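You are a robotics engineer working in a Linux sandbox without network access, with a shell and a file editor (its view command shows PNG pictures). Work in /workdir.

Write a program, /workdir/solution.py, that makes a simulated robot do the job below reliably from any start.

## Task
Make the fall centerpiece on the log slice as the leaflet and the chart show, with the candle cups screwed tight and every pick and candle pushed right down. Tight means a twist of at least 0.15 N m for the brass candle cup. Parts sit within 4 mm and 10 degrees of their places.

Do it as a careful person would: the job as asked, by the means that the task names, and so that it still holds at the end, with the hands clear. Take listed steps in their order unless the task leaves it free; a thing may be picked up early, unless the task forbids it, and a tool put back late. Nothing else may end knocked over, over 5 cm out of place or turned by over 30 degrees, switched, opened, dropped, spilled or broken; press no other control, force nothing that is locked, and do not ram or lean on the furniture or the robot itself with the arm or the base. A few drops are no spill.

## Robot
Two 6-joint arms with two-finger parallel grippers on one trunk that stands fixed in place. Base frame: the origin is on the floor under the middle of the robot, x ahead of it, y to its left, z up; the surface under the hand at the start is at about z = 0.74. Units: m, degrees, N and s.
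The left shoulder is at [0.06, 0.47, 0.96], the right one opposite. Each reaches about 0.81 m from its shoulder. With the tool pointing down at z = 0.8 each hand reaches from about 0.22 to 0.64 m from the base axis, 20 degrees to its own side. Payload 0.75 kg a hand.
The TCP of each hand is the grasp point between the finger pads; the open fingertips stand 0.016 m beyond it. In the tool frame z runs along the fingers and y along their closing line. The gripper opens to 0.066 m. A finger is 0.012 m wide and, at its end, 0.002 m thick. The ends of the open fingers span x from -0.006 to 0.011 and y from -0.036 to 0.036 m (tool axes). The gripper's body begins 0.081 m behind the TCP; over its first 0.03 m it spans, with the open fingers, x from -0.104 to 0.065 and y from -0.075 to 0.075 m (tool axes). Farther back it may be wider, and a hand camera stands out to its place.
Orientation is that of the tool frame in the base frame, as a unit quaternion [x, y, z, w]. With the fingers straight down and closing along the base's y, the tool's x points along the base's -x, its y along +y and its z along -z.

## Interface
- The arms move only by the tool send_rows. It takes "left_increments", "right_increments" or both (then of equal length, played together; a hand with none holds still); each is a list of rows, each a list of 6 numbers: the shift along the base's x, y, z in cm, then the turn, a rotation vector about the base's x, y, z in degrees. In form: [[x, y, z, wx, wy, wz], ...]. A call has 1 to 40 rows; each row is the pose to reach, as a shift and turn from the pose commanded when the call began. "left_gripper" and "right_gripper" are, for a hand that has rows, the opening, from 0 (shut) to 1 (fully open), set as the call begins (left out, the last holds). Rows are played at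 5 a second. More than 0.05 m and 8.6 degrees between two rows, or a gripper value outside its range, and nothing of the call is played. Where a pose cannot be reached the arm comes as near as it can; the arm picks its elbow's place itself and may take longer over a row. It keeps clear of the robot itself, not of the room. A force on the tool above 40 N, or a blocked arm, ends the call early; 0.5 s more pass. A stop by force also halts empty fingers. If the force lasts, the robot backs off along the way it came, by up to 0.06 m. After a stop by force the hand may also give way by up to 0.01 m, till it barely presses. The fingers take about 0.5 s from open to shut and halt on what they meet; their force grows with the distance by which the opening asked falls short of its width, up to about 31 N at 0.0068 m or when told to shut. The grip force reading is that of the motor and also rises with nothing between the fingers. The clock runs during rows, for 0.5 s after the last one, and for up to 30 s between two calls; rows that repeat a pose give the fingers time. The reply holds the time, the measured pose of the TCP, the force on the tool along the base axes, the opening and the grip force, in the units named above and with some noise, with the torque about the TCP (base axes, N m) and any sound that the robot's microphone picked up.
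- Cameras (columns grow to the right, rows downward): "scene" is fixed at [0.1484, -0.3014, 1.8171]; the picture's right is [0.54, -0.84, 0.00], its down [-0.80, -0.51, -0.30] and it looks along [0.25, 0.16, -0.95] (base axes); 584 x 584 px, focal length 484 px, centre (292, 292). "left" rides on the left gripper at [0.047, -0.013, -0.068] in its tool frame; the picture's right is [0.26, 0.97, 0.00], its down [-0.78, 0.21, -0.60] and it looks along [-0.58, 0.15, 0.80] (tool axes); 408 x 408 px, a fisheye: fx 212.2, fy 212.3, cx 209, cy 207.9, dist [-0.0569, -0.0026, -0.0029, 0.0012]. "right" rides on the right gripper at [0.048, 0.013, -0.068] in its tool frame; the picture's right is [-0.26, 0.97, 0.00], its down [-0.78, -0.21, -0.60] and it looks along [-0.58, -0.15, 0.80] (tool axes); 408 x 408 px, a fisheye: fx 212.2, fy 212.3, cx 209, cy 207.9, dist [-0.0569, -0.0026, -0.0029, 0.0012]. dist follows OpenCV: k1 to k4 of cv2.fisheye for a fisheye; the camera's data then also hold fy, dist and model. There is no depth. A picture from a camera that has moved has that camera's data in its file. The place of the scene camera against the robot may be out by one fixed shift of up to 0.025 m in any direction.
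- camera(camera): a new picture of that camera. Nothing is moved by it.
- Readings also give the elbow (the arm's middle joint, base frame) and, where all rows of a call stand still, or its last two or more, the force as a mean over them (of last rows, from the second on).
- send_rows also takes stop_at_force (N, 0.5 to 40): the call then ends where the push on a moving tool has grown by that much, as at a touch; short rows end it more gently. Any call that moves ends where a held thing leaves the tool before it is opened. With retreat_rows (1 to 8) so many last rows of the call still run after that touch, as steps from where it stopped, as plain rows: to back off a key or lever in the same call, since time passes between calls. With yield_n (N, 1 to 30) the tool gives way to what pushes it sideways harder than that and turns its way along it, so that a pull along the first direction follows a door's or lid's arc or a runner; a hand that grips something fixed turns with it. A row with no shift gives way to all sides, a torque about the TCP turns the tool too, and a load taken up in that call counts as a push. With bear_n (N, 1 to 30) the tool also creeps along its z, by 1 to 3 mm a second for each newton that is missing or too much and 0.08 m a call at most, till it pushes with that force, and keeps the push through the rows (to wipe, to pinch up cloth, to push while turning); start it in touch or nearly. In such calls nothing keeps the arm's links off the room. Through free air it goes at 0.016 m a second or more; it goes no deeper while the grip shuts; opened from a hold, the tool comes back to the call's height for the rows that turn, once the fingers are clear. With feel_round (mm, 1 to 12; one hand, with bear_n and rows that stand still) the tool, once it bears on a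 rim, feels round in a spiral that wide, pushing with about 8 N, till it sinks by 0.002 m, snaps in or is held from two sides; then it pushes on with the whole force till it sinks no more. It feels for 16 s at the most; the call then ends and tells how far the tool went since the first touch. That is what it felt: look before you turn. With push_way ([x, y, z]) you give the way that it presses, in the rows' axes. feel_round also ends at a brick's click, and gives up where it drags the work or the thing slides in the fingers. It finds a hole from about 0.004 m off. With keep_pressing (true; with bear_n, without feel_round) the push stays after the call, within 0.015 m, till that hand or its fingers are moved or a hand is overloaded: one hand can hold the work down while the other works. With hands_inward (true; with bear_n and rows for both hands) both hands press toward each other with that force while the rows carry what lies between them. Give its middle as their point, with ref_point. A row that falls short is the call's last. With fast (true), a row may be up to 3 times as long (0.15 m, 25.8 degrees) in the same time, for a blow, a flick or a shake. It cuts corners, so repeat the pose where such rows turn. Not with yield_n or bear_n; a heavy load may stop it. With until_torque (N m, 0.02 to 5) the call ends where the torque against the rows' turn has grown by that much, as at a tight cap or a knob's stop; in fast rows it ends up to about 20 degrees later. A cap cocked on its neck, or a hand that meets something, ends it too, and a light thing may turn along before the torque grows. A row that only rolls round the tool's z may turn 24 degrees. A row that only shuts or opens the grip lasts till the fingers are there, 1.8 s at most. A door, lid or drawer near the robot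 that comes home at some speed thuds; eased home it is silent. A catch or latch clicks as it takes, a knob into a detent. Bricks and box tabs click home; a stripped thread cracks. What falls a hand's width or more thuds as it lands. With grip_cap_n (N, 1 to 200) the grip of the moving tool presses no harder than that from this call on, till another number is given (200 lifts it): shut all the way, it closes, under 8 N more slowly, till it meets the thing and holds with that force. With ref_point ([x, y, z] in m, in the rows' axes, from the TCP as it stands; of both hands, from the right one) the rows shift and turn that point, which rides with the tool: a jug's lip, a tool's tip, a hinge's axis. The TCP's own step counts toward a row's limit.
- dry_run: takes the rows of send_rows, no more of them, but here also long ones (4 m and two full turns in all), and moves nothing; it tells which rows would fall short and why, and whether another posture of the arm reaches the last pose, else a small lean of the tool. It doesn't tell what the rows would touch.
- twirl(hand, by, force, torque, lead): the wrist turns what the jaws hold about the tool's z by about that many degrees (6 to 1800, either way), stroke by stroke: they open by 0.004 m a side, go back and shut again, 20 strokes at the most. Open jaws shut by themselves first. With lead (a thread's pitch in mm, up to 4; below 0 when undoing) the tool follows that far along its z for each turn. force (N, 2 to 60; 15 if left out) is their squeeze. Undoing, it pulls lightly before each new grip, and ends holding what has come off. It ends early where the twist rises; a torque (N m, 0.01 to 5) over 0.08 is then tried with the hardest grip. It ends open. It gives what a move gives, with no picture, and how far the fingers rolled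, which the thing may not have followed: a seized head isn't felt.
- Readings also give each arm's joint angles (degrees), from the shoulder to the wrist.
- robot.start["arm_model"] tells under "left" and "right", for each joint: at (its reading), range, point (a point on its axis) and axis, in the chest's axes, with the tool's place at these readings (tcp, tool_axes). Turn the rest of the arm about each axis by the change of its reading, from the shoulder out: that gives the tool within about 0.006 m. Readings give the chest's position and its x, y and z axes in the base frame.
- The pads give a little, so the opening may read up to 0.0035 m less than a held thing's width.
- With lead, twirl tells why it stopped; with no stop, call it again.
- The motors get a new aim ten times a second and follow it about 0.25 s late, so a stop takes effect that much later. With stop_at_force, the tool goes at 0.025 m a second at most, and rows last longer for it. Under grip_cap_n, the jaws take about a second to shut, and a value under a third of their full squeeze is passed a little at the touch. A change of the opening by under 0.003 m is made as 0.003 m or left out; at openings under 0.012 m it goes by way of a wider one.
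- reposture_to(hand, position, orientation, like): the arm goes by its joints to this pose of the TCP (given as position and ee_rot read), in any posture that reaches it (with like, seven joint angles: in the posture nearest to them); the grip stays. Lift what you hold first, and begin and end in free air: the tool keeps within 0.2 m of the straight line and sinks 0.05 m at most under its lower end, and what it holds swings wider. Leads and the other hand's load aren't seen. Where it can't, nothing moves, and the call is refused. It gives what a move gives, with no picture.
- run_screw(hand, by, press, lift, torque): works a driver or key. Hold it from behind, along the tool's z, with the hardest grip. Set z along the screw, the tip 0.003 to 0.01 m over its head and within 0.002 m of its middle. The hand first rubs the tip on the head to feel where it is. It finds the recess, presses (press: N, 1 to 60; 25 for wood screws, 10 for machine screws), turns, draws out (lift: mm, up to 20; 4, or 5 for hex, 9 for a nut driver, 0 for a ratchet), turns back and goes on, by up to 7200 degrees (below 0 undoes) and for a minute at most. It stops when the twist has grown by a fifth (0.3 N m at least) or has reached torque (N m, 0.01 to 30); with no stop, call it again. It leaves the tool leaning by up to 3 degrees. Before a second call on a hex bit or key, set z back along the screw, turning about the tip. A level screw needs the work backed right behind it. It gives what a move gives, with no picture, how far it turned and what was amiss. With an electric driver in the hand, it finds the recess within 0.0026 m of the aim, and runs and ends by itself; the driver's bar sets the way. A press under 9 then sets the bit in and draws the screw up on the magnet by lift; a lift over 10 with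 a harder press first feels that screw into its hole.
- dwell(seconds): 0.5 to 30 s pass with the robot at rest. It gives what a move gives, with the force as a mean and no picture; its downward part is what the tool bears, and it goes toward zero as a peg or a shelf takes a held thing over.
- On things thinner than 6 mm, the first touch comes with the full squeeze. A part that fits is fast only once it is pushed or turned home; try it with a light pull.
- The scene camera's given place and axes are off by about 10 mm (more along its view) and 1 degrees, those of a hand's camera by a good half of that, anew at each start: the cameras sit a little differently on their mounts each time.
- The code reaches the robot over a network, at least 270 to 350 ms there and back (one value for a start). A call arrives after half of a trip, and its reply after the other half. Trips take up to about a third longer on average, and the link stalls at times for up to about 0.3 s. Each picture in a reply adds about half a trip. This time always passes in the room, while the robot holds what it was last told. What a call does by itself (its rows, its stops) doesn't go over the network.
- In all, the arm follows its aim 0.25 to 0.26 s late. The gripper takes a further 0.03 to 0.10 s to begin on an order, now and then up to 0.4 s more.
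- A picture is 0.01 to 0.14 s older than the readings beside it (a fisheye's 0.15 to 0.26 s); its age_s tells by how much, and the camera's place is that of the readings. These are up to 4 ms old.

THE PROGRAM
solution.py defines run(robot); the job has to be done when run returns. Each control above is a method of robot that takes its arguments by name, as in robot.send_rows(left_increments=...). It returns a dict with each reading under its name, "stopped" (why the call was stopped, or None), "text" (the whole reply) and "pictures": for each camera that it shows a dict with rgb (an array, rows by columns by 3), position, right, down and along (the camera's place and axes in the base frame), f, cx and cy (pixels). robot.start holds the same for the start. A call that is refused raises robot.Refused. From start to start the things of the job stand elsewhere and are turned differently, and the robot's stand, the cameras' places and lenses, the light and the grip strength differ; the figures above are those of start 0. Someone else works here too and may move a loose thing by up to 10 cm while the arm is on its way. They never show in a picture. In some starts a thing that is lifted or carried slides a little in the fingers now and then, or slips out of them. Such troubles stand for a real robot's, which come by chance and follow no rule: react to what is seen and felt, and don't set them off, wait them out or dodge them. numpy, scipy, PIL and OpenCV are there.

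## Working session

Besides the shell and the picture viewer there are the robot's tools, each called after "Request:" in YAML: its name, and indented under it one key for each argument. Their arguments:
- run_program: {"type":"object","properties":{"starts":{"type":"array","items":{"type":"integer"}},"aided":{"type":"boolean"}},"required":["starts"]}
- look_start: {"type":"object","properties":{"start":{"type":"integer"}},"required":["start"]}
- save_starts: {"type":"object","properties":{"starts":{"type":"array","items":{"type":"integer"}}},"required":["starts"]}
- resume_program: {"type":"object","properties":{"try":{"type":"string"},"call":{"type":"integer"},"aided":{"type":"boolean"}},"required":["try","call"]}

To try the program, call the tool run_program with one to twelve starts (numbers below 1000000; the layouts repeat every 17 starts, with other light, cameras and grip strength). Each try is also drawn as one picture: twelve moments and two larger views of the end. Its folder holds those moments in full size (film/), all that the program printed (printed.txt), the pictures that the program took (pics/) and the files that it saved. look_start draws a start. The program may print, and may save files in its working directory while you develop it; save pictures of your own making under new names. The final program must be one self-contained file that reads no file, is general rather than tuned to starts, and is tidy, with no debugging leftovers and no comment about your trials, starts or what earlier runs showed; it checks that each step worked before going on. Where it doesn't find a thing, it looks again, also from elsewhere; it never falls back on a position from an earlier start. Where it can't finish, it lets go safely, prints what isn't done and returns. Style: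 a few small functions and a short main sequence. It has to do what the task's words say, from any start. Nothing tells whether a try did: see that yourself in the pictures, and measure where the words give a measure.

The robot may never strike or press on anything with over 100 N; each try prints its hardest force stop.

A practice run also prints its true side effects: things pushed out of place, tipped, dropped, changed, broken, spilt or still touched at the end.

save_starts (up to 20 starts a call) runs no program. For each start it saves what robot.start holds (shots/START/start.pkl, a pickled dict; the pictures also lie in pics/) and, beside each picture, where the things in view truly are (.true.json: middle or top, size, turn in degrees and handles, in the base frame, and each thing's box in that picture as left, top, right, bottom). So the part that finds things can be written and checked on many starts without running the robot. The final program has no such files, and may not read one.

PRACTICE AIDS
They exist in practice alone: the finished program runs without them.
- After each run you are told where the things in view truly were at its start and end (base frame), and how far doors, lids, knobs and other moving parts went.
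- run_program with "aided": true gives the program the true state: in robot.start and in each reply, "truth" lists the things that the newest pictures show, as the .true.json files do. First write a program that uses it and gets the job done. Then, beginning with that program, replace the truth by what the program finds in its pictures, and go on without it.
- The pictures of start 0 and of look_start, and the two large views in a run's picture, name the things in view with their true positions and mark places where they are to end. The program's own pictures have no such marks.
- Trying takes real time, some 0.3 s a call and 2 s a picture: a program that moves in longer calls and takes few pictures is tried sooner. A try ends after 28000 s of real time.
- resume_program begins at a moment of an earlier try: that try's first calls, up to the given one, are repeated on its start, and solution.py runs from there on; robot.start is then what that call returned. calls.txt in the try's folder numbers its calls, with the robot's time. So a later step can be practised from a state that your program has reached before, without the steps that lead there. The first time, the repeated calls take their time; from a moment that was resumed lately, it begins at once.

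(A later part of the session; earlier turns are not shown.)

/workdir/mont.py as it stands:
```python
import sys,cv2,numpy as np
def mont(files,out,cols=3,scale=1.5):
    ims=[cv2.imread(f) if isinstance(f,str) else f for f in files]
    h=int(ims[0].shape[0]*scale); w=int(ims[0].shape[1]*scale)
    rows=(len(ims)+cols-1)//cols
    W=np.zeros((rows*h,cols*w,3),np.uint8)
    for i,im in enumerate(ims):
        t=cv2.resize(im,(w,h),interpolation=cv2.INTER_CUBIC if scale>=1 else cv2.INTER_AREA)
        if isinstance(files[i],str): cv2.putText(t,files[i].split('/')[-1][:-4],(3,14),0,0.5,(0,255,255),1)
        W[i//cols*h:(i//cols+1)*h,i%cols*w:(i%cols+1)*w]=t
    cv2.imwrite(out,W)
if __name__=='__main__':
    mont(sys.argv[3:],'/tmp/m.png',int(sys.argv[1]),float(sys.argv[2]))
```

View /tmp/m.png

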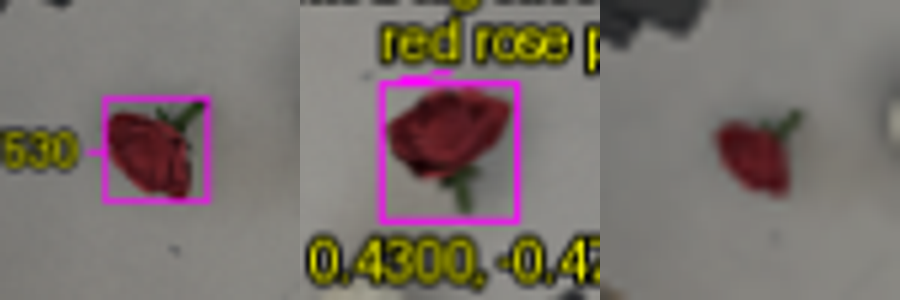

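```bash
cd /workdir && python3 build.py final && python3 /tmp/undef.py solution.py | grep -v "unused local"; cp -r src /tmp/src_058; cp solution.py /tmp/final_058.py; cat src/a_geometry.py src/c_log.py
```

```text
1828 lines
unused {'run'}
"""Makes the fall centerpiece on the log slice."""
from functools import lru_cache
from itertools import takewhile

import cv2
import numpy as np
from scipy import ndimage
from scipy.optimize import least_squares
from scipy.spatial.distance import cdist
from scipy.spatial.transform import Rotation

TABLE_Z = 0.74
RACK_Z = 0.768
LOG_Z = 0.772
LOG_RADIUS = 0.15
UP = np.array([0.0, 0.0, 1.0])
STATION = np.array([0.33, 0.0, 1.04])  # where the hands meet


class Trouble(Exception):
    """A step did not work."""


# ---------------------------------------------------------------- geometry

def unit(v):
    v = np.asarray(v, float)
    return v / (np.linalg.norm(v, axis=-1, keepdims=True) + 1e-12)


def norm(v):
    return np.linalg.norm(v, axis=-1)


def angle(a, b):
    """Degrees between two directions."""
    return np.degrees(np.arccos(np.clip(np.sum(unit(a) * unit(b), -1), -1, 1)))


def turn(vector):
    return cv2.Rodrigues(np.array(vector, float))[0]


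def turn_vector(R):
    return cv2.Rodrigues(np.ascontiguousarray(R))[0].ravel()


def rot_y(a):
    c, s = np.cos(a), np.sin(a)
    return np.array([[c, 0, s], [0, 1, 0], [-s, 0, c]])


def rot_z(a):
    c, s = np.cos(a), np.sin(a)
    return np.array([[c, -s, 0], [s, c, 0], [0, 0, 1]])


def pose(p, R=np.eye(3)):
    T = np.eye(4)
    T[:3, :3], T[:3, 3] = R, p
    return T


def pose6(v):
    return pose(v[:3], turn(v[3:6]))


def inverse(T):
    return pose(-T[:3, :3].T @ T[:3, 3], T[:3, :3].T)


def apply(T, points):
    return np.asarray(points) @ T[:3, :3].T + T[:3, 3]


def shifted(T, by):
    return pose(T[:3, 3] + by, T[:3, :3])


def backed(T, by):
    return T @ pose([0, 0, -by])


def align(a, b):
    """The smallest turn that takes direction a to direction b."""
    return turn(unit(np.cross(a, b)) * np.radians(angle(a, b)))


def hand_turn(heading, lean=0.0):
    """Tool axes: fingers down, then leant by `lean` toward `heading`, the camera's way of looking."""
    return rot_z(np.radians(heading)) @ rot_y(np.radians(180 - lean))


def heading_of(v):
    return np.degrees(np.arctan2(v[1], v[0]))


def level(heading):
    return np.array([np.cos(np.radians(heading)), np.sin(np.radians(heading)), 0.0])


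def across(axis):
    """Two unit vectors square to the axis."""
    u = unit(np.cross(axis, UP if abs(axis[2]) < 0.9 else [1, 0, 0]))
    return u, np.cross(axis, u)


def ring(radius, degrees):
    """Points of the log's frame at these angles from the sign's slot."""
    a = np.radians(degrees)
    return -radius * np.c_[np.cos(a), np.sin(a), 0 * a]


HOLE_ANGLES = 32 + 26.9 * np.arange(6)
HOLES = ring(0.12, np.r_[0, HOLE_ANGLES, -HOLE_ANGLES])
STUDS = ring(0.042, [60, 180, -60])


# -------------------------------------------------------------- kinematics

SIDE = {"left": 1, "right": -1}
LINKS = np.array([[0, 0, 0], [0.05955, 0, 0.3], [0, 0, 0.2], [0, 0, 0.1], [0, 0, 0.1047], [0, 0, 0.0951]])
JOINT_TURNS = (rot_z, rot_y, rot_y, rot_z, rot_y, rot_z)
JOINT_LOW = np.radians([-170, -100, 30, -120, 14, -168])
JOINT_HIGH = np.radians([170, 67, 160, 120, 120, 168])
JOINT_PLAY = np.radians([0.25, 0.52, 0.32, 0.07, 0.1, 0.18])
STIFFNESS = np.array([73, 235, 280, 40, 87, 8.0])
MOUNTS = {"left": [0.0486, -0.0135, -0.0676, -0.5433, -0.4165, 1.264],
          "right": [0.0479, 0.0126, -0.0672, -0.4486, -0.5817, 1.7588]}


def shoulder(hand):
    return np.array([0.06, 0.47 * SIDE[hand], 0.96])


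def chain(hand, q):
    """The places of the joints, and the tool's pose."""
    R, points = np.eye(3), [shoulder(hand)]
    for joint, link, a in zip(JOINT_TURNS, LINKS, q):
        R = R @ joint(a)
        points.append(points[-1] + R @ link)
    return np.array(points), pose(points[-1], R)


def forward(hand, q):
    return chain(hand, q)[1]


def backward(hand, T):
    """Joint angles for a tool pose, elbow up; None beyond reach."""
    w = T[:3, 3] - 0.1998 * T[:3, 2] - shoulder(hand)
    upper, fore, bend = np.hypot(0.05955, 0.3), 0.3, np.arctan2(0.05955, 0.3)
    c = (w @ w - upper ** 2 - fore ** 2) / (2 * upper * fore)
    if abs(c) > 1:
        return None
    e = np.arccos(c)
    q1 = np.arctan2(w[1], w[0])
    q2 = np.arctan2(np.hypot(w[0], w[1]), w[2]) - np.arctan2(fore * np.sin(e), upper + fore * c) - bend
    M = (rot_z(q1) @ rot_y(q2 + e + bend)).T @ T[:3, :3]
    return np.array([q1, q2, e + bend, np.arctan2(M[1, 2], M[0, 2]),
                     np.arccos(np.clip(M[2, 2], -1, 1)), np.arctan2(M[2, 1], -M[2, 0])])


def reach(hand, T):
    """Joint angles for a pose that lies well within the joints' ranges, else None."""
    q = backward(hand, T)
    return q if q is not None and (q > JOINT_LOW).all() and (q < JOINT_HIGH).all() else None


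def joint_error(q, model):
    """True less read joint angles: fixed offsets, and a part that goes with the weight on each joint."""
    up = (rot_y(q[1] + q[2]) @ rot_z(q[3]) @ rot_y(q[4]))[2]
    fore = np.sin(q[1] + q[2])
    loads = [0, np.sin(q[1]), fore, fore * np.sin(q[3]) * np.sin(q[4]), up[0], 0]
    return model[:6] + model[12:18] * loads


def jacobian(hand, q, point):
    """How a point that rides on the tool, and the tool's turn, follow the joints (6 by 6)."""
    places, R, columns = chain(hand, q)[0], np.eye(3), []
    for joint, place, a in zip(JOINT_TURNS, places, q):
        axis = R[:, 1 if joint is rot_y else 2]
        columns.append(np.r_[np.cross(axis, point - place), axis])
        R = R @ joint(a)
    return np.array(columns).T


def sag(hand, q, push=0.0):
    """How far the joints have to be aimed beyond these angles to bear the arm's weight, less a downward push."""
    places, tool = chain(hand, q)
    upper = jacobian(hand, q, places[2])[2] * (np.arange(6) < 2)
    return (5.0 * upper + (6.6 - push) * jacobian(hand, q, apply(tool, [0, 0, -0.13]))[2]) / STIFFNESS
# ---------------------------------------------- the log, and calibration on it

def dark_spots(view, darker=0.7):
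    """Middles of the small spots that are `darker` than the bare wood all round them."""
    rgb = view.rgb * np.float32(view.arm.white.mean() / view.arm.white)
    grey = rgb @ np.float32([0.5, 0.4, 0.1])
    ground = cv2.morphologyEx(cv2.GaussianBlur(grey, (0, 0), 0.7), cv2.MORPH_CLOSE, disc(11))
    count, labels, stats, _ = cv2.connectedComponentsWithStats(((grey < darker * ground) & (ground > 45)).astype(np.uint8))
    spots = []
    for i in range(1, count):
        x, y, w, h, area = stats[i]
        if area < 3 or max(w, h) > 44 or min(x, y) < 4 or max(x + w, y + h) > len(grey) - 4:
            continue
        box = np.s_[y - 4:y + h + 4, x - 4:x + w + 4]
        spot = (labels[box] == i).astype(np.uint8)
        near, wider, widest = (cv2.dilate(spot, np.ones((n, n), np.uint8)) > 0 for n in (3, 5, 7))
        rim, rim_grey = rgb[box][widest & ~wider], grey[box][widest & ~wider]
        red, green, blue = rim.T
        wood = (red > 1.15 * blue) & (red > 0.97 * green) & (green > 0.66 * red) & (rim_grey > 0.7 * np.median(rim_grey))
        weight = np.clip(0.85 - grey[box] / (np.median(rim_grey) + 1), 0, 0.6) * near
        if wood.mean() > 0.95 and weight.max() > 0.9 - darker:
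            rows, columns = np.mgrid[box]
            spots.append([np.average(columns, weights=weight), np.average(rows, weights=weight)])
    return np.array(spots).reshape(-1, 2)


def disc(radius):
    return cv2.getStructuringElement(cv2.MORPH_ELLIPSE, (2 * radius + 1, 2 * radius + 1))


def match_holes(view, spots, log, gates=(12, 6, 2), stiffness=(10, 3)):
    """Pairs spots with the log's holes, from a rough pose: the pose, the holes' numbers, their pixels."""
    x, weights = np.zeros(6), np.repeat(stiffness, 3)
    for gate in gates:
        gaps = norm(view.project(apply(log @ pose6(x), HOLES))[:, None] - spots[None])
        holes = np.flatnonzero(gaps.min(1, initial=1e3) < gate)
        if len(holes) < 3:
            return log, holes[:0], spots[:0]
        seen = spots[gaps[holes].argmin(1)]
        x = least_squares(lambda x: np.r_[(view.project(apply(log @ pose6(x), HOLES[holes])) - seen).ravel(),
                                          x * weights], x, loss="soft_l1", f_scale=0.5).x
    good = norm(view.project(apply(log @ pose6(x), HOLES[holes])) - seen) < 0.8
    return log @ pose6(x), holes[good], seen[good]


def search_log(view, roughly=None):
    """Finds the ring of holes anywhere in a picture; `roughly`, a pose of the log, narrows its turn."""
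    spots = dark_spots(view, 0.8)
    places = view.on_level(spots, LOG_Z)
    guesses = []
    for a in places:
        for b in places:
            half = norm(b - a) / 2
            if 0.04 < half < 0.118:
                centre = (a + b) / 2 + np.cross(UP, unit(b - a)) * np.sqrt(0.12 ** 2 - half ** 2)
                guesses.append((np.maximum(0, 1 - np.abs(norm(places - centre) - 0.12) / 0.015).sum(), centre, a))
    best = (None, [], [])
    for _, centre, spot in sorted(guesses, key=lambda g: -g[0])[:3]:
        for hole in HOLES:
            R = rot_z(np.radians(heading_of(spot - centre) - heading_of(hole)))
            if roughly is None or angle(R[:, 0], roughly[:3, 0]) < 14:
                best = max(best, match_holes(view, spots, pose(centre, R), (16, 8, 3, 2)), key=lambda m: len(m[1]))
    return best


def camera_pose(arm, target, heading, lean, roll, distance, sight=(-0.33, 0, 0.94)):
    """The tool's pose from which its camera sees the target along `sight`, a direction in the tool's axes."""
    R = turn(level(heading) * np.radians(roll)) @ hand_turn(heading, lean)
    return pose(target - R @ (unit(sight) * distance + arm.camera_mount[:3, 3]), R)


def within_reach(arm, T, lowest):
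    """Joint angles for this pose, lifted and drawn toward the shoulder as far as need be."""
    T = shifted(T, UP * max(0, lowest - T[2, 3]))
    for _ in range(40):
        q = reach(arm.hand, T)
        if q is not None:
            return q
        T = shifted(T, 0.01 * unit(shoulder(arm.hand) - T[:3, 3]) * [1, 1, 0])
    return None


def park(arm):
    """Draws the arm back to its own side."""
    home = backward(arm.hand, pose([0.30, 0.47 * SIDE[arm.hand], 1.05], hand_turn(0)))
    risen = within_reach(arm, arm.tool, 0.97)
    if arm.tool[2, 3] < 0.96 and risen is not None:
        arm.line(forward(arm.hand, risen), step=0.02)
    if np.abs(home - arm.joints).max() > 0.05:
        arm.swing(home)


def at_station(arm, roll, point=np.zeros(3)):
    """The pose in which a hand points at the other, its last joint at `roll`, with a point of it at the station."""
    R = hand_turn(-90 * SIDE[arm.hand], 55)
    if roll is not None:
        R = R @ rot_z(np.radians(roll) - backward(arm.hand, pose(STATION, R))[5])
    return pose(STATION - R @ point, R)


def flat(log):
    return pose(np.r_[log[:2, 3], LOG_Z], rot_z(np.radians(heading_of(log[:3, 0]))))


def find_log(arm):
    """Looks about for the log's ring of holes, then squarely at it; gives the log's rough pose."""
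    for x, y in ((0.42, -0.08), (0.42, 0.05), (0.42, -0.22), (0.30, -0.08), (0.54, -0.08)):
        target = np.array([x, y, LOG_Z])
        for distance in (0.36, 0.28, 0.32):
            outward = heading_of(target - shoulder(arm.hand))
            arm.swing(within_reach(arm, camera_pose(arm, target, outward, 10, 0, distance), 0.95), rest=3)
            log, holes, _ = search_log(arm.look())
            if len(holes) >= 10 and 0 in holes:
                return flat(log)
            if len(holes) < 5 or norm(log[:2, 3] - target[:2]) > 0.3:
                break
            target = flat(log)[:3, 3]
    raise Trouble("the log slice is not to be seen")


CALIBRATION_POSES = (
    (0, 0, 0, 0.26), (0, 30, 0, 0.30), (40, 25, 15, 0.24), (80, 0, 25, 0.22), (115, -20, 0, 0.25),
    (70, -25, -15, 0.30), (30, -20, 0, 0.22), (0, 5, -30, 0.24), (0, 35, 0, 0.22), (0, 5, 30, 0.24),
    (-30, -20, 0, 0.32), (-70, -25, 15, 0.22), (-115, -20, 0, 0.28), (-80, 0, -25, 0.24), (-40, 25, -15, 0.22),
    (0, 15, 0, 0.36))


def sight_log(arm, log):
    """Looks at the log in many postures; gives (view, holes, pixels) for each."""
    sightings = []
    outward = heading_of(log[:3, 3] - shoulder(arm.hand))
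    poses = [camera_pose(arm, log[:3, 3], outward + heading, *rest) for heading, *rest in CALIBRATION_POSES]
    for T in poses + [at_station(arm, roll) for roll in (165, 115, 65, -65, -115, -165)]:
        q = within_reach(arm, T, 0.93)
        if q is not None:
            arm.swing(q, rest=3)
            view = arm.look()
            _, holes, pixels = search_log(view, log)
            if len(holes) >= 6:
                sightings.append((view, holes, pixels))
    return sightings


def fit_arms(arms, sightings, log):
    """Fits both arms' errors and the log's place to the sightings; gives the log's pose and each one's misfit."""
    def unpack(x):
        models = {arm: Arm.USUAL + Arm.SPREAD * m for arm, m in zip(arms, x[3:].reshape(2, -1))}
        return models, log @ pose([0.05 * x[0], 0.05 * x[1], 0], rot_z(0.2 * x[2]))

    def misfits(x):
        models, place = unpack(x)
        return [(view.project(apply(place, HOLES[holes]), view.poses(models[view.arm])[1]) - pixels).ravel()
                for view, holes, pixels in sightings]

    x = np.r_[0, 0, 0, np.concatenate([(arm.model - Arm.USUAL) / Arm.SPREAD for arm in arms])]
    for loss in ("soft_l1", "cauchy"):
        x = least_squares(lambda x: np.concatenate(misfits(x) + [0.7 * x]), x, loss=loss, max_nfev=40).x
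    models, place = unpack(x)
    for arm in arms:
        arm.model = models[arm]
    return place, np.array([np.std(m) for m in misfits(x)])


def calibrate(arms):
    """Learns each arm's errors from its pictures of the log's holes; gives the log's pose."""
    for _ in range(3):
        sightings, log = [], None
        for arm in arms:
            arm.model = Arm.USUAL
            park(arm.other)
            log = find_log(arm) if log is None else log
            sightings.append(sight_log(arm, log))
        if min(map(len, sightings)) >= 8:
            log, misfits = fit_arms(arms, sum(sightings, []), log)
            note("calibration", misfits.round(2), log[:3, 3], heading_of(log[:3, 0]), [arm.model for arm in arms])
            if np.percentile(misfits, 85) < 0.8:
                return log
    raise Trouble("the arms could not be calibrated")
```

Request:
run_program:
  starts: [427,428,429,430,431,432,438,439,440,441,442,443]
  aided: false

```text
start 427: the program ran to its end; ended at 4591 s after 2064 calls; force stops 0; side effects: none; picture: runs/058_start427/film.png
truly, at the start (base frame, m): drilled log slice middle [0.342, -0.114, 0.76], turned -84.0 degrees; green hydrangea pick middle [0.4, -0.348, 0.783], turned -90.0 degrees; orange pumpkin pick middle [0.4, -0.42, 0.782], turned -43.0 degrees; red rose pick middle [0.4, -0.569, 0.753], turned 159.0 degrees; pine cone pick middle [0.327, -0.346, 0.787], turned 51.0 degrees; orange pumpkin pick middle [0.25, -0.521, 0.757], turned -108.0 degrees; white rose pick middle [0.33, -0.421, 0.777], turned 145.0 degrees; white rose pick middle [0.33, 0.098, 0.777], turned -168.0 degrees; orange pumpkin pick middle [0.418, 0.319, 0.774], turned -148.0 degrees; pine cone pick middle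 [0.4, 0.097, 0.787], turned -74.0 degrees; red rose pick middle [0.23, 0.249, 0.753], turned 91.0 degrees; orange pumpkin pick middle [0.328, 0.17, 0.782], turned 20.0 degrees; green hydrangea pick middle [0.4, 0.17, 0.783], turned 67.0 degrees; little chalk sign middle [0.471, 0.17, 0.782], turned -90.0 degrees; yellow taper candle middle [0.472, -0.42, 0.807], turned -90.0 degrees; yellow taper candle middle [0.472, 0.098, 0.807], turned -90.0 degrees
truly, at the end (base frame, m): drilled log slice middle [0.342, -0.116, 0.76], turned -83.0 degrees; green hydrangea pick middle [0.461, -0.132, 0.787], turned -101.0 degrees; orange pumpkin pick middle [0.441, -0.182, 0.786], turned -127.0 degrees; red rose pick middle [0.4, -0.223, 0.781], turned 40.0 degrees; pine cone pick middle [0.346, -0.236, 0.791], turned 37.0 degrees; orange pumpkin pick middle [0.292, -0.225, 0.786], turned -172.0 degrees; white rose pick middle [0.248, -0.192, 0.781], turned 143.0 degrees; white rose pick middle [0.235, -0.065, 0.781], turned 174.0 degrees; orange pumpkin pick middle [0.268, -0.021, 0.786], turned 129.0 degrees; pine cone pick middle [0.319, 0.0, 0.791], turned -107.0 degrees; red rose pick middle [0.373, -0.001, 0.781], turned -16.0 degrees; orange pumpkin pick middle [0.423, -0.029, 0.786], turned 87.0 degrees; green hydrangea pick middle [0.454, -0.077, 0.787], turned 95.0 degrees; little chalk sign middle [0.223, -0.13, 0.785], turned -84.0 degrees; yellow taper candle middle [0.325, -0.154, 0.844], turned -171.0 degrees; yellow taper candle middle [0.383, -0.112, 0.844], turned 175.0 degrees
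The centerpiece is done.

start 428: the program ran to its end; ended at 4253 s after 1832 calls; force stops 0; side effects: none; picture: runs/058_start428/film.png
truly, at the start (base frame, m): drilled log slice middle [0.375, -0.057, 0.76], turned -90.0 degrees; green hydrangea pick middle [0.45, -0.298, 0.783], turned -90.0 degrees; orange pumpkin pick middle [0.45, -0.37, 0.782], turned -43.0 degrees; red rose pick middle [0.448, -0.442, 0.777], turned 4.0 degrees; pine cone pick middle [0.377, -0.296, 0.787], turned 51.0 degrees; orange pumpkin pick middle [0.375, -0.473, 0.774], turned 161.0 degrees; white rose pick middle [0.38, -0.371, 0.777], turned 145.0 degrees; white rose pick middle [0.38, 0.148, 0.777], turned -168.0 degrees; orange pumpkin pick middle [0.45, 0.292, 0.782], turned -121.0 degrees; pine cone pick middle [0.45, 0.147, 0.787], turned -74.0 degrees; red rose pick middle [0.313, 0.332, 0.753], turned -69.0 degrees; orange pumpkin pick middle [0.378, 0.22, 0.782], turned 20.0 degrees; green hydrangea pick middle [0.45, 0.22, 0.783], turned 67.0 degrees; little chalk sign middle [0.521, 0.22, 0.782], turned -90.0 degrees; yellow taper candle middle [0.522, -0.37, 0.807], turned -90.0 degrees; yellow taper candle middle [0.522, 0.148, 0.807], turned -90.0 degrees
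truly, at the end (base frame, m): drilled log slice middle [0.374, -0.057, 0.76], turned -91.0 degrees; green hydrangea pick middle [0.489, -0.087, 0.787], turned -43.0 degrees; orange pumpkin pick middle [0.465, -0.136, 0.786], turned -133.0 degrees; red rose pick middle [0.418, -0.167, 0.781], turned -76.0 degrees; pine cone pick middle [0.364, -0.178, 0.791], turned 20.0 degrees; orange pumpkin pick middle [0.31, -0.157, 0.786], turned 69.0 degrees; white rose pick middle [0.273, -0.12, 0.781], turned 156.0 degrees; white rose pick middle [0.276, 0.008, 0.781], turned 165.0 degrees; orange pumpkin pick middle [0.314, 0.047, 0.786], turned 149.0 degrees; pine cone pick middle [0.369, 0.062, 0.791], turned -105.0 degrees; red rose pick middle [0.424, 0.053, 0.781], turned 179.0 degrees; orange pumpkin pick middle [0.467, 0.019, 0.786], turned -69.0 degrees; green hydrangea pick middle [0.493, -0.029, 0.787], turned 106.0 degrees; little chalk sign middle [0.254, -0.055, 0.785], turned -91.0 degrees; yellow taper candle middle [0.353, -0.092, 0.844], turned 180.0 degrees; yellow taper candle middle [0.416, -0.058, 0.844], turned -71.0 degrees
Looking again, as the candle cup is not where it was.
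The centerpiece is done.

start 429: the program ran to its end; ended at 5269 s after 2380 calls; force stops 0; side effects: none; picture: runs/058_start429/film.png
truly, at the start (base frame, m): drilled log slice middle [0.459, -0.132, 0.76], turned -89.0 degrees; green hydrangea pick middle [0.55, -0.348, 0.783], turned -90.0 degrees; orange pumpkin pick middle [0.55, -0.42, 0.782], turned -43.0 degrees; red rose pick middle [0.59, -0.559, 0.753], turned -17.0 degrees; pine cone pick middle [0.477, -0.347, 0.787], turned 51.0 degrees; orange pumpkin pick middle [0.542, -0.583, 0.774], turned -23.0 degrees; white rose pick middle [0.479, -0.421, 0.777], turned 145.0 degrees; white rose pick middle [0.48, 0.098, 0.777], turned -168.0 degrees; orange pumpkin pick middle [0.596, 0.302, 0.774], turned 39.0 degrees; pine cone pick middle [0.55, 0.097, 0.787], turned -74.0 degrees; red rose pick middle [0.387, 0.231, 0.753], turned 152.0 degrees; orange pumpkin pick middle [0.429, 0.187, 0.757], turned -21.0 degrees; green hydrangea pick middle [0.55, 0.17, 0.783], turned 67.0 degrees; little chalk sign middle [0.621, 0.17, 0.782], turned -90.0 degrees; yellow taper candle middle [0.622, -0.42, 0.807], turned -90.0 degrees; yellow taper candle middle [0.622, 0.098, 0.807], turned -90.0 degrees
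truly, at the end (base frame, m): drilled log slice middle [0.459, -0.132, 0.76], turned -89.0 degrees; green hydrangea pick middle [0.577, -0.156, 0.787], turned 160.0 degrees; orange pumpkin pick middle [0.553, -0.208, 0.786], turned -132.0 degrees; red rose pick middle [0.505, -0.241, 0.781], turned -21.0 degrees; pine cone pick middle [0.453, -0.252, 0.791], turned 106.0 degrees; orange pumpkin pick middle [0.4, -0.236, 0.786], turned -113.0 degrees; white rose pick middle [0.359, -0.198, 0.781], turned 122.0 degrees; white rose pick middle [0.356, -0.072, 0.781], turned 91.0 degrees; orange pumpkin pick middle [0.395, -0.03, 0.786], turned 20.0 degrees; pine cone pick middle [0.449, -0.011, 0.791], turned -64.0 degrees; red rose pick middle [0.503, -0.019, 0.781], turned -73.0 degrees; orange pumpkin pick middle [0.549, -0.051, 0.786], turned 114.0 degrees; green hydrangea pick middle [0.574, -0.1, 0.787], turned 150.0 degrees; little chalk sign middle [0.34, -0.134, 0.785], turned -89.0 degrees; yellow taper candle middle [0.439, -0.168, 0.844], turned 179.0 degrees; yellow taper candle middle [0.501, -0.131, 0.844], turned 153.0 degrees
Looking again, as the sign is not where it was.
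The centerpiece is done.

start 430: the program ran to its end; ended at 4237 s after 1869 calls; force stops 0; side effects: none; picture: runs/058_start430/film.png
truly, at the start (base frame, m): drilled log slice middle [0.376, -0.015, 0.76], turned -96.0 degrees; green hydrangea pick middle [0.4, -0.248, 0.783], turned -90.0 degrees; orange pumpkin pick middle [0.4, -0.32, 0.782], turned -43.0 degrees; red rose pick middle [0.398, -0.392, 0.777], turned 4.0 degrees; pine cone pick middle [0.327, -0.246, 0.787], turned 51.0 degrees; orange pumpkin pick middle [0.303, -0.455, 0.774], turned 121.0 degrees; white rose pick middle [0.33, -0.321, 0.777], turned 145.0 degrees; white rose pick middle [0.33, 0.198, 0.777], turned -168.0 degrees; orange pumpkin pick middle [0.4, 0.342, 0.782], turned -121.0 degrees; pine cone pick middle [0.4, 0.197, 0.787], turned -74.0 degrees; red rose pick middle [0.207, 0.388, 0.753], turned 47.0 degrees; orange pumpkin pick middle [0.328, 0.27, 0.782], turned 20.0 degrees; green hydrangea pick middle [0.4, 0.27, 0.783], turned 67.0 degrees; little chalk sign middle [0.471, 0.27, 0.782], turned -90.0 degrees; yellow taper candle middle [0.472, -0.32, 0.807], turned -90.0 degrees; yellow taper candle middle [0.472, 0.198, 0.807], turned -90.0 degrees
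truly, at the end (base frame, m): drilled log slice middle [0.376, -0.017, 0.76], turned -96.0 degrees; green hydrangea pick middle [0.49, -0.058, 0.787], turned -95.0 degrees; orange pumpkin pick middle [0.459, -0.105, 0.786], turned -140.0 degrees; red rose pick middle [0.41, -0.13, 0.781], turned -82.0 degrees; pine cone pick middle [0.354, -0.136, 0.791], turned -41.0 degrees; orange pumpkin pick middle [0.305, -0.112, 0.786], turned 24.0 degrees; white rose pick middle [0.27, -0.071, 0.781], turned 148.0 degrees; white rose pick middle [0.283, 0.055, 0.781], turned 95.0 degrees; orange pumpkin pick middle [0.326, 0.092, 0.786], turned 142.0 degrees; pine cone pick middle [0.379, 0.103, 0.791], turned -150.0 degrees; red rose pick middle [0.431, 0.087, 0.781], turned 9.0 degrees; orange pumpkin pick middle [0.476, 0.051, 0.786], turned 55.0 degrees; green hydrangea pick middle [0.494, -0.002, 0.787], turned -97.0 degrees; little chalk sign middle [0.257, -0.004, 0.785], turned -95.0 degrees; yellow taper candle middle [0.352, -0.051, 0.844], turned 174.0 degrees; yellow taper candle middle [0.418, -0.021, 0.844], turned -96.0 degrees
The centerpiece is done.

start 431: the program ran to its end; ended at 4453 s after 2020 calls; force stops 0; side effects: none; picture: runs/058_start431/film.png
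truly, at the start (base frame, m): drilled log slice middle [0.382, -0.018, 0.76], turned -95.0 degrees; green hydrangea pick middle [0.4, -0.248, 0.783], turned -90.0 degrees; orange pumpkin pick middle [0.4, -0.32, 0.782], turned -43.0 degrees; red rose pick middle [0.424, -0.451, 0.753], turned -59.0 degrees; pine cone pick middle [0.327, -0.247, 0.787], turned 51.0 degrees; orange pumpkin pick middle [0.328, -0.392, 0.782], turned 98.0 degrees; white rose pick middle [0.329, -0.321, 0.777], turned 145.0 degrees; white rose pick middle [0.33, 0.198, 0.777], turned -168.0 degrees; orange pumpkin pick middle [0.427, 0.398, 0.774], turned -166.0 degrees; pine cone pick middle [0.401, 0.197, 0.787], turned -74.0 degrees; red rose pick middle [0.339, 0.382, 0.769], turned 164.0 degrees; orange pumpkin pick middle [0.328, 0.27, 0.782], turned 20.0 degrees; green hydrangea pick middle [0.4, 0.27, 0.783], turned 67.0 degrees; little chalk sign middle [0.471, 0.27, 0.782], turned -90.0 degrees; yellow taper candle middle [0.472, -0.32, 0.807], turned -90.0 degrees; yellow taper candle middle [0.472, 0.198, 0.807], turned -90.0 degrees
truly, at the end (base frame, m): drilled log slice middle [0.38, -0.019, 0.76], turned -95.0 degrees; green hydrangea pick middle [0.495, -0.059, 0.787], turned -93.0 degrees; orange pumpkin pick middle [0.465, -0.106, 0.786], turned -139.0 degrees; red rose pick middle [0.419, -0.133, 0.781], turned -170.0 degrees; pine cone pick middle [0.361, -0.137, 0.791], turned -24.0 degrees; orange pumpkin pick middle [0.31, -0.116, 0.786], turned 2.0 degrees; white rose pick middle [0.276, -0.075, 0.781], turned 132.0 degrees; white rose pick middle [0.286, 0.054, 0.781], turned -141.0 degrees; orange pumpkin pick middle [0.328, 0.088, 0.786], turned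 99.0 degrees; pine cone pick middle [0.383, 0.1, 0.791], turned -138.0 degrees; red rose pick middle [0.436, 0.086, 0.781], turned 69.0 degrees; orange pumpkin pick middle [0.479, 0.052, 0.786], turned -42.0 degrees; green hydrangea pick middle [0.497, -0.001, 0.787], turned -73.0 degrees; little chalk sign middle [0.261, -0.009, 0.785], turned -95.0 degrees; yellow taper candle middle [0.356, -0.054, 0.844], turned 175.0 degrees; yellow taper candle middle [0.422, -0.023, 0.844], turned 76.0 degrees
Looking again, as the candle cup did not come up with the hand.
The centerpiece is done.

start 432: the program ran to its end; ended at 4221 s after 1863 calls; force stops 0; side effects: none; picture: runs/058_start432/film.png
truly, at the start (base frame, m): drilled log slice middle [0.43, 0.032, 0.76], turned -92.0 degrees; green hydrangea pick middle [0.5, -0.198, 0.783], turned -90.0 degrees; orange pumpkin pick middle [0.5, -0.27, 0.782], turned -43.0 degrees; red rose pick middle [0.549, -0.391, 0.766], turned -21.0 degrees; pine cone pick middle [0.427, -0.196, 0.787], turned 51.0 degrees; orange pumpkin pick middle [0.346, -0.523, 0.764], turned 96.0 degrees; white rose pick middle [0.43, -0.271, 0.777], turned 145.0 degrees; white rose pick middle [0.43, 0.248, 0.777], turned -168.0 degrees; orange pumpkin pick middle [0.51, 0.428, 0.774], turned 148.0 degrees; pine cone pick middle [0.5, 0.247, 0.787], turned -74.0 degrees; red rose pick middle [0.426, 0.393, 0.777], turned -27.0 degrees; orange pumpkin pick middle [0.428, 0.32, 0.782], turned 20.0 degrees; green hydrangea pick middle [0.5, 0.32, 0.783], turned 67.0 degrees; little chalk sign middle [0.571, 0.32, 0.782], turned -90.0 degrees; yellow taper candle middle [0.572, -0.27, 0.807], turned -90.0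 degrees; yellow taper candle middle [0.572, 0.248, 0.807], turned -90.0 degrees
truly, at the end (base frame, m): drilled log slice middle [0.429, 0.035, 0.76], turned -92.0 degrees; green hydrangea pick middle [0.545, 0.003, 0.787], turned -32.0 degrees; orange pumpkin pick middle [0.519, -0.045, 0.786], turned -55.0 degrees; red rose pick middle [0.472, -0.077, 0.781], turned -103.0 degrees; pine cone pick middle [0.417, -0.086, 0.791], turned -42.0 degrees; orange pumpkin pick middle [0.365, -0.067, 0.786], turned -103.0 degrees; white rose pick middle [0.326, -0.026, 0.781], turned 154.0 degrees; white rose pick middle [0.331, 0.103, 0.781], turned -148.0 degrees; orange pumpkin pick middle [0.371, 0.139, 0.786], turned 86.0 degrees; pine cone pick middle [0.424, 0.154, 0.791], turned -116.0 degrees; red rose pick middle [0.478, 0.147, 0.781], turned -117.0 degrees; orange pumpkin pick middle [0.522, 0.109, 0.786], turned 50.0 degrees; green hydrangea pick middle [0.546, 0.058, 0.787], turned -113.0 degrees; little chalk sign middle [0.31, 0.038, 0.785], turned -92.0 degrees; yellow taper candle middle [0.408, -0.001, 0.844], turned -180.0 degrees; yellow taper candle middle [0.471, 0.033, 0.844], turned 169.0 degrees
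The centerpiece is done.

start 438: the program ran to its end; ended at 5374 s after 2329 calls; force stops 0; side effects: none; picture: runs/058_start438/film.png
truly, at the start (base frame, m): drilled log slice middle [0.436, -0.186, 0.76], turned -89.0 degrees; green hydrangea pick middle [0.5, -0.398, 0.783], turned -90.0 degrees; orange pumpkin pick middle [0.5, -0.47, 0.782], turned -43.0 degrees; red rose pick middle [0.512, -0.668, 0.753], turned -135.0 degrees; pine cone pick middle [0.427, -0.397, 0.787], turned 51.0 degrees; orange pumpkin pick middle [0.408, -0.578, 0.774], turned -62.0 degrees; white rose pick middle [0.429, -0.471, 0.777], turned 145.0 degrees; white rose pick middle [0.43, 0.048, 0.777], turned -168.0 degrees; orange pumpkin pick middle [0.548, 0.245, 0.774], turned -20.0 degrees; pine cone pick middle [0.5, 0.047, 0.787], turned -74.0 degrees; red rose pick middle [0.36, 0.27, 0.753], turned -154.0 degrees; orange pumpkin pick middle [0.428, 0.12, 0.782], turned 20.0 degrees; green hydrangea pick middle [0.5, 0.12, 0.783], turned 67.0 degrees; little chalk sign middle [0.571, 0.12, 0.782], turned -90.0 degrees; yellow taper candle middle [0.572, -0.47, 0.807], turned -90.0 degrees; yellow taper candle middle [0.572, 0.048, 0.807], turned -90.0 degrees
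truly, at the end (base frame, m): drilled log slice middle [0.437, -0.186, 0.76], turned -89.0 degrees; green hydrangea pick middle [0.553, -0.211, 0.787], turned -109.0 degrees; orange pumpkin pick middle [0.53, -0.262, 0.786], turned -127.0 degrees; red rose pick middle [0.487, -0.297, 0.781], turned 133.0 degrees; pine cone pick middle [0.431, -0.305, 0.791], turned -38.0 degrees; orange pumpkin pick middle [0.377, -0.29, 0.786], turned -150.0 degrees; white rose pick middle [0.338, -0.253, 0.781], turned 138.0 degrees; white rose pick middle [0.334, -0.122, 0.781], turned -129.0 degrees; orange pumpkin pick middle [0.373, -0.084, 0.786], turned -9.0 degrees; pine cone pick middle [0.427, -0.065, 0.791], turned -40.0 degrees; red rose pick middle [0.479, -0.074, 0.781], turned 2.0 degrees; orange pumpkin pick middle [0.527, -0.106, 0.786], turned -71.0 degrees; green hydrangea pick middle [0.554, -0.156, 0.787], turned -81.0 degrees; little chalk sign middle [0.317, -0.188, 0.785], turned -89.0 degrees; yellow taper candle middle [0.416, -0.222, 0.844], turned -178.0 degrees; yellow taper candle middle [0.478, -0.185, 0.844], turned -137.0 degrees
Looking again, as the red rose is not where it was.
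Looking again, as the fingers met something beside the red rose.
Looking again, as the red rose can't be turned in the hands.
Looking again, as the red rose did not stay in its place.
The centerpiece is done.

start 439: the program ran to its end; ended at 4944 s after 2234 calls; force stops 0; side effects: none; picture: runs/058_start439/film.png
truly, at the start (base frame, m): drilled log slice middle [0.461, -0.077, 0.76], turned -89.0 degrees; green hydrangea pick middle [0.55, -0.298, 0.783], turned -90.0 degrees; orange pumpkin pick middle [0.55, -0.37, 0.782], turned -43.0 degrees; red rose pick middle [0.613, -0.575, 0.753], turned -119.0 degrees; pine cone pick middle [0.477, -0.297, 0.787], turned 51.0 degrees; orange pumpkin pick middle [0.475, -0.493, 0.774], turned -123.0 degrees; white rose pick middle [0.479, -0.371, 0.777], turned 145.0 degrees; white rose pick middle [0.444, 0.152, 0.769], turned -89.0 degrees; orange pumpkin pick middle [0.549, 0.367, 0.774], turned 15.0 degrees; pine cone pick middle [0.551, 0.147, 0.787], turned -74.0 degrees; red rose pick middle [0.363, 0.342, 0.753], turned 53.0 degrees; orange pumpkin pick middle [0.425, 0.22, 0.774], turned 28.0 degrees; green hydrangea pick middle [0.55, 0.22, 0.783], turned 67.0 degrees; little chalk sign middle [0.621, 0.22, 0.782], turned -90.0 degrees; yellow taper candle middle [0.622, -0.37, 0.807], turned -90.0 degrees; yellow taper candle middle [0.622, 0.148, 0.807], turned -90.0 degrees
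truly, at the end (base frame, m): drilled log slice middle [0.458, -0.078, 0.76], turned -89.0 degrees; green hydrangea pick middle [0.576, -0.105, 0.787], turned -57.0 degrees; orange pumpkin pick middle [0.551, -0.153, 0.786], turned -41.0 degrees; red rose pick middle [0.508, -0.188, 0.781], turned 159.0 degrees; pine cone pick middle [0.453, -0.197, 0.791], turned -39.0 degrees; orange pumpkin pick middle [0.398, -0.181, 0.786], turned 148.0 degrees; white rose pick middle [0.356, -0.145, 0.781], turned 61.0 degrees; white rose pick middle [0.356, -0.016, 0.781], turned -178.0 degrees; orange pumpkin pick middle [0.394, 0.024, 0.786], turned -74.0 degrees; pine cone pick middle [0.448, 0.043, 0.791], turned -76.0 degrees; red rose pick middle [0.5, 0.034, 0.781], turned -8.0 degrees; orange pumpkin pick middle [0.547, 0.001, 0.786], turned -111.0 degrees; green hydrangea pick middle [0.572, -0.046, 0.787], turned 150.0 degrees; little chalk sign middle [0.337, -0.08, 0.786], turned -89.0 degrees; yellow taper candle middle [0.437, -0.114, 0.844], turned -178.0 degrees; yellow taper candle middle [0.5, -0.077, 0.844], turned -139.0 degrees
Looking again, as the white rose did not stay in its place.
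The centerpiece is done.

start 440: the program ran to its end; ended at 4515 s after 2013 calls; force stops 0; side effects: none; picture: runs/058_start440/film.png
truly, at the start (base frame, m): drilled log slice middle [0.436, -0.062, 0.76], turned -91.0 degrees; green hydrangea pick middle [0.45, -0.298, 0.783], turned -90.0 degrees; orange pumpkin pick middle [0.45, -0.37, 0.782], turned -43.0 degrees; red rose pick middle [0.442, -0.547, 0.753], turned -51.0 degrees; pine cone pick middle [0.347, -0.286, 0.779], turned -109.0 degrees; orange pumpkin pick middle [0.237, -0.497, 0.774], turned -150.0 degrees; white rose pick middle [0.379, -0.371, 0.777], turned 145.0 degrees; white rose pick middle [0.38, 0.148, 0.777], turned -168.0 degrees; orange pumpkin pick middle [0.438, 0.424, 0.762], turned 63.0 degrees; pine cone pick middle [0.451, 0.147, 0.787], turned -74.0 degrees; red rose pick middle [0.334, 0.336, 0.753], turned -5.0 degrees; orange pumpkin pick middle [0.378, 0.22, 0.782], turned 20.0 degrees; green hydrangea pick middle [0.45, 0.22, 0.783], turned 67.0 degrees; little chalk sign middle [0.521, 0.22, 0.782], turned -90.0 degrees; yellow taper candle middle [0.522, -0.37, 0.807], turned -90.0 degrees; yellow taper candle middle [0.522, 0.148, 0.807], turned -90.0 degrees
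truly, at the end (base frame, m): drilled log slice middle [0.435, -0.064, 0.76], turned -92.0 degrees; green hydrangea pick middle [0.551, -0.096, 0.787], turned 19.0 degrees; orange pumpkin pick middle [0.524, -0.145, 0.786], turned -135.0 degrees; red rose pick middle [0.479, -0.174, 0.781], turned -142.0 degrees; pine cone pick middle [0.423, -0.184, 0.791], turned -70.0 degrees; orange pumpkin pick middle [0.369, -0.164, 0.786], turned 119.0 degrees; white rose pick middle [0.332, -0.124, 0.781], turned 169.0 degrees; white rose pick middle [0.337, 0.004, 0.781], turned 161.0 degrees; orange pumpkin pick middle [0.377, 0.04, 0.786], turned 104.0 degrees; pine cone pick middle [0.43, 0.057, 0.791], turned -127.0 degrees; red rose pick middle [0.485, 0.046, 0.781], turned -106.0 degrees; orange pumpkin pick middle [0.529, 0.011, 0.786], turned -61.0 degrees; green hydrangea pick middle [0.554, -0.038, 0.787], turned 87.0 degrees; little chalk sign middle [0.314, -0.06, 0.786], turned -92.0 degrees; yellow taper candle middle [0.413, -0.1, 0.844], turned -174.0 degrees; yellow taper candle middle [0.477, -0.065, 0.844], turned 168.0 degrees
The centerpiece is done.

start 441: the program ran to its end; ended at 5078 s after 2404 calls; force stops 0; side effects: none; picture: runs/058_start441/film.png
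truly, at the start (base frame, m): drilled log slice middle [0.457, -0.07, 0.76], turned -85.0 degrees; green hydrangea pick middle [0.5, -0.298, 0.783], turned -90.0 degrees; orange pumpkin pick middle [0.5, -0.37, 0.782], turned -43.0 degrees; red rose pick middle [0.498, -0.442, 0.777], turned 4.0 degrees; pine cone pick middle [0.427, -0.296, 0.787], turned 51.0 degrees; orange pumpkin pick middle [0.404, -0.483, 0.774], turned 128.0 degrees; white rose pick middle [0.43, -0.371, 0.777], turned 145.0 degrees; white rose pick middle [0.43, 0.148, 0.777], turned -168.0 degrees; orange pumpkin pick middle [0.511, 0.356, 0.757], turned 159.0 degrees; pine cone pick middle [0.5, 0.147, 0.787], turned -74.0 degrees; red rose pick middle [0.401, 0.338, 0.753], turned 90.0 degrees; orange pumpkin pick middle [0.428, 0.22, 0.782], turned 20.0 degrees; green hydrangea pick middle [0.5, 0.22, 0.783], turned 67.0 degrees; little chalk sign middle [0.571, 0.22, 0.782], turned -90.0 degrees; yellow taper candle middle [0.572, -0.37, 0.807], turned -90.0 degrees; yellow taper candle middle [0.572, 0.148, 0.807], turned -90.0 degrees
truly, at the end (base frame, m): drilled log slice middle [0.452, -0.074, 0.76], turned -85.0 degrees; orange pumpkin pick middle [0.551, -0.144, 0.786], turned -79.0 degrees; red rose pick middle [0.506, -0.18, 0.781], turned -32.0 degrees; pine cone pick middle [0.454, -0.194, 0.791], turned -35.0 degrees; orange pumpkin pick middle [0.399, -0.182, 0.786], turned 43.0 degrees; white rose pick middle [0.355, -0.149, 0.781], turned 58.0 degrees; white rose pick middle [0.345, -0.018, 0.781], turned -142.0 degrees; orange pumpkin pick middle [0.381, 0.023, 0.786], turned 92.0 degrees; pine cone pick middle [0.433, 0.043, 0.791], turned 98.0 degrees;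 red rose pick middle [0.488, 0.042, 0.781], turned -79.0 degrees; orange pumpkin pick middle [0.536, 0.011, 0.786], turned -77.0 degrees; green hydrangea pick middle [0.567, -0.038, 0.787], turned 63.0 degrees; little chalk sign middle [0.332, -0.085, 0.785], turned -85.0 degrees; yellow taper candle middle [0.434, -0.112, 0.844], turned 170.0 degrees; yellow taper candle middle [0.493, -0.071, 0.844], turned -47.0 degrees; yellow taper candle middle [0.428, -0.04, 0.844], turned 135.0 degrees
The centerpiece is done.

start 442: the program ran to its end; ended at 4374 s after 1870 calls; force stops 0; side effects: none; picture: runs/058_start442/film.png
truly, at the start (base frame, m): drilled log slice middle [0.369, -0.123, 0.76], turned -94.0 degrees; green hydrangea pick middle [0.4, -0.348, 0.783], turned -90.0 degrees; orange pumpkin pick middle [0.4, -0.42, 0.782], turned -43.0 degrees; red rose pick middle [0.398, -0.492, 0.777], turned 4.0 degrees; pine cone pick middle [0.327, -0.347, 0.787], turned 51.0 degrees; orange pumpkin pick middle [0.287, -0.5, 0.774], turned 1.0 degrees; white rose pick middle [0.329, -0.421, 0.777], turned 145.0 degrees; white rose pick middle [0.33, 0.098, 0.777], turned -168.0 degrees; orange pumpkin pick middle [0.508, 0.307, 0.774], turned 43.0 degrees; pine cone pick middle [0.4, 0.097, 0.787], turned -74.0 degrees; red rose pick middle [0.241, 0.294, 0.753], turned 104.0 degrees; orange pumpkin pick middle [0.328, 0.17, 0.782], turned 20.0 degrees; green hydrangea pick middle [0.4, 0.17, 0.783], turned 67.0 degrees; little chalk sign middle [0.471, 0.17, 0.782], turned -90.0 degrees; yellow taper candle middle [0.472, -0.42, 0.807], turned -90.0 degrees; yellow taper candle middle [0.472, 0.098, 0.807], turned -90.0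 degrees
truly, at the end (base frame, m): drilled log slice middle [0.368, -0.123, 0.76], turned -94.0 degrees; green hydrangea pick middle [0.483, -0.159, 0.787], turned -74.0 degrees; orange pumpkin pick middle [0.453, -0.208, 0.786], turned -125.0 degrees; red rose pick middle [0.404, -0.235, 0.781], turned -51.0 degrees; pine cone pick middle [0.35, -0.241, 0.791], turned 27.0 degrees; orange pumpkin pick middle [0.298, -0.221, 0.786], turned -92.0 degrees; white rose pick middle [0.263, -0.179, 0.781], turned 146.0 degrees; white rose pick middle [0.274, -0.052, 0.781], turned 156.0 degrees; orange pumpkin pick middle [0.314, -0.016, 0.786], turned -54.0 degrees; pine cone pick middle [0.37, -0.002, 0.791], turned 16.0 degrees; red rose pick middle [0.425, -0.017, 0.781], turned 131.0 degrees; orange pumpkin pick middle [0.464, -0.053, 0.786], turned -103.0 degrees; green hydrangea pick middle [0.485, -0.105, 0.787], turned -118.0 degrees; little chalk sign middle [0.248, -0.114, 0.785], turned -94.0 degrees; yellow taper candle middle [0.344, -0.158, 0.844], turned -174.0 degrees; yellow taper candle middle [0.41, -0.126, 0.844], turned 165.0 degrees
Looking again, as the pine cone did not stay in its place.
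The centerpiece is done.

start 443: the program ran to its end; ended at 4440 s after 2026 calls; force stops 0; side effects: none; picture: runs/058_start443/film.png
truly, at the start (base frame, m): drilled log slice middle [0.487, -0.07, 0.76], turned -89.0 degrees; green hydrangea pick middle [0.55, -0.298, 0.783], turned -90.0 degrees; orange pumpkin pick middle [0.55, -0.37, 0.782], turned -43.0 degrees; red rose pick middle [0.592, -0.502, 0.753], turned -51.0 degrees; pine cone pick middle [0.346, -0.206, 0.762], turned 40.0 degrees; orange pumpkin pick middle [0.431, -0.479, 0.774], turned -178.0 degrees; white rose pick middle [0.479, -0.371, 0.777], turned 145.0 degrees; white rose pick middle [0.48, 0.148, 0.777], turned -168.0 degrees; orange pumpkin pick middle [0.54, 0.335, 0.774], turned -86.0 degrees; pine cone pick middle [0.551, 0.147, 0.787], turned -74.0 degrees; red rose pick middle [0.335, 0.288, 0.753], turned 139.0 degrees; orange pumpkin pick middle [0.478, 0.22, 0.782], turned 20.0 degrees; green hydrangea pick middle [0.55, 0.22, 0.783], turned 67.0 degrees; little chalk sign middle [0.621, 0.22, 0.782], turned -90.0 degrees; yellow taper candle middle [0.622, -0.37, 0.807], turned -90.0 degrees; yellow taper candle middle [0.622, 0.148, 0.807], turned -90.0 degrees
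truly, at the end (base frame, m): drilled log slice middle [0.485, -0.071, 0.76], turned -89.0 degrees; green hydrangea pick middle [0.603, -0.099, 0.787], turned 12.0 degrees; orange pumpkin pick middle [0.579, -0.148, 0.786], turned -84.0 degrees; red rose pick middle [0.534, -0.179, 0.781], turned -162.0 degrees; pine cone pick middle [0.478, -0.19, 0.791], turned 90.0 degrees; orange pumpkin pick middle [0.425, -0.175, 0.786], turned 91.0 degrees; white rose pick middle [0.385, -0.138, 0.781], turned 125.0 degrees; white rose pick middle [0.385, -0.007, 0.781], turned -166.0 degrees; orange pumpkin pick middle [0.422, 0.031, 0.786], turned -176.0 degrees; pine cone pick middle [0.475, 0.047, 0.791], turned -65.0 degrees; red rose pick middle [0.53, 0.04, 0.781], turned 175.0 degrees; orange pumpkin pick middle [0.576, 0.008, 0.786], turned -80.0 degrees; green hydrangea pick middle [0.6, -0.04, 0.787], turned -179.0 degrees; little chalk sign middle [0.365, -0.073, 0.785], turned -90.0 degrees; yellow taper candle middle [0.464, -0.107, 0.844], turned -173.0 degrees; yellow taper candle middle [0.527, -0.071, 0.844], turned -161.0 degrees
The centerpiece is done.
```

```bash
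cd /workdir; cat /tmp/endc.py; python3 /tmp/endc.py 058; ls runs/058_start441 runs/058_start441/film | head -40
```

```text
import sys; sys.path.insert(0,"/workdir")
import sys,glob,cv2,numpy as np
from mont import mont
ims=[]
for d in sorted(glob.glob('runs/%s_start*'%sys.argv[1])):
    f=sorted(glob.glob(d+'/film/11_*'))[0]
    im=cv2.imread(f)
    hsv=cv2.cvtColor(im,cv2.COLOR_BGR2HSV)
    # crop round the log
    c=im[150:290,280:420].copy()
    c=cv2.resize(c,(390,390),interpolation=cv2.INTER_CUBIC)
    cv2.putText(c,d.split('start')[1],(3,16),0,0.6,(0,255,255),1)
    ims.append(c)
mont(ims,'/tmp/m.png',4,1)
runs/058_start441:
calls.txt
film
film.png
pics
printed.txt
solution.py

runs/058_start441/film:
00_0s.png
01_105s.png
02_235s.png
03_488s.png
04_930s.png
05_1282s.png
06_1754s.png
07_2392s.png
08_3271s.png
09_3824s.png
10_4468s.png
11_5078s.png
```

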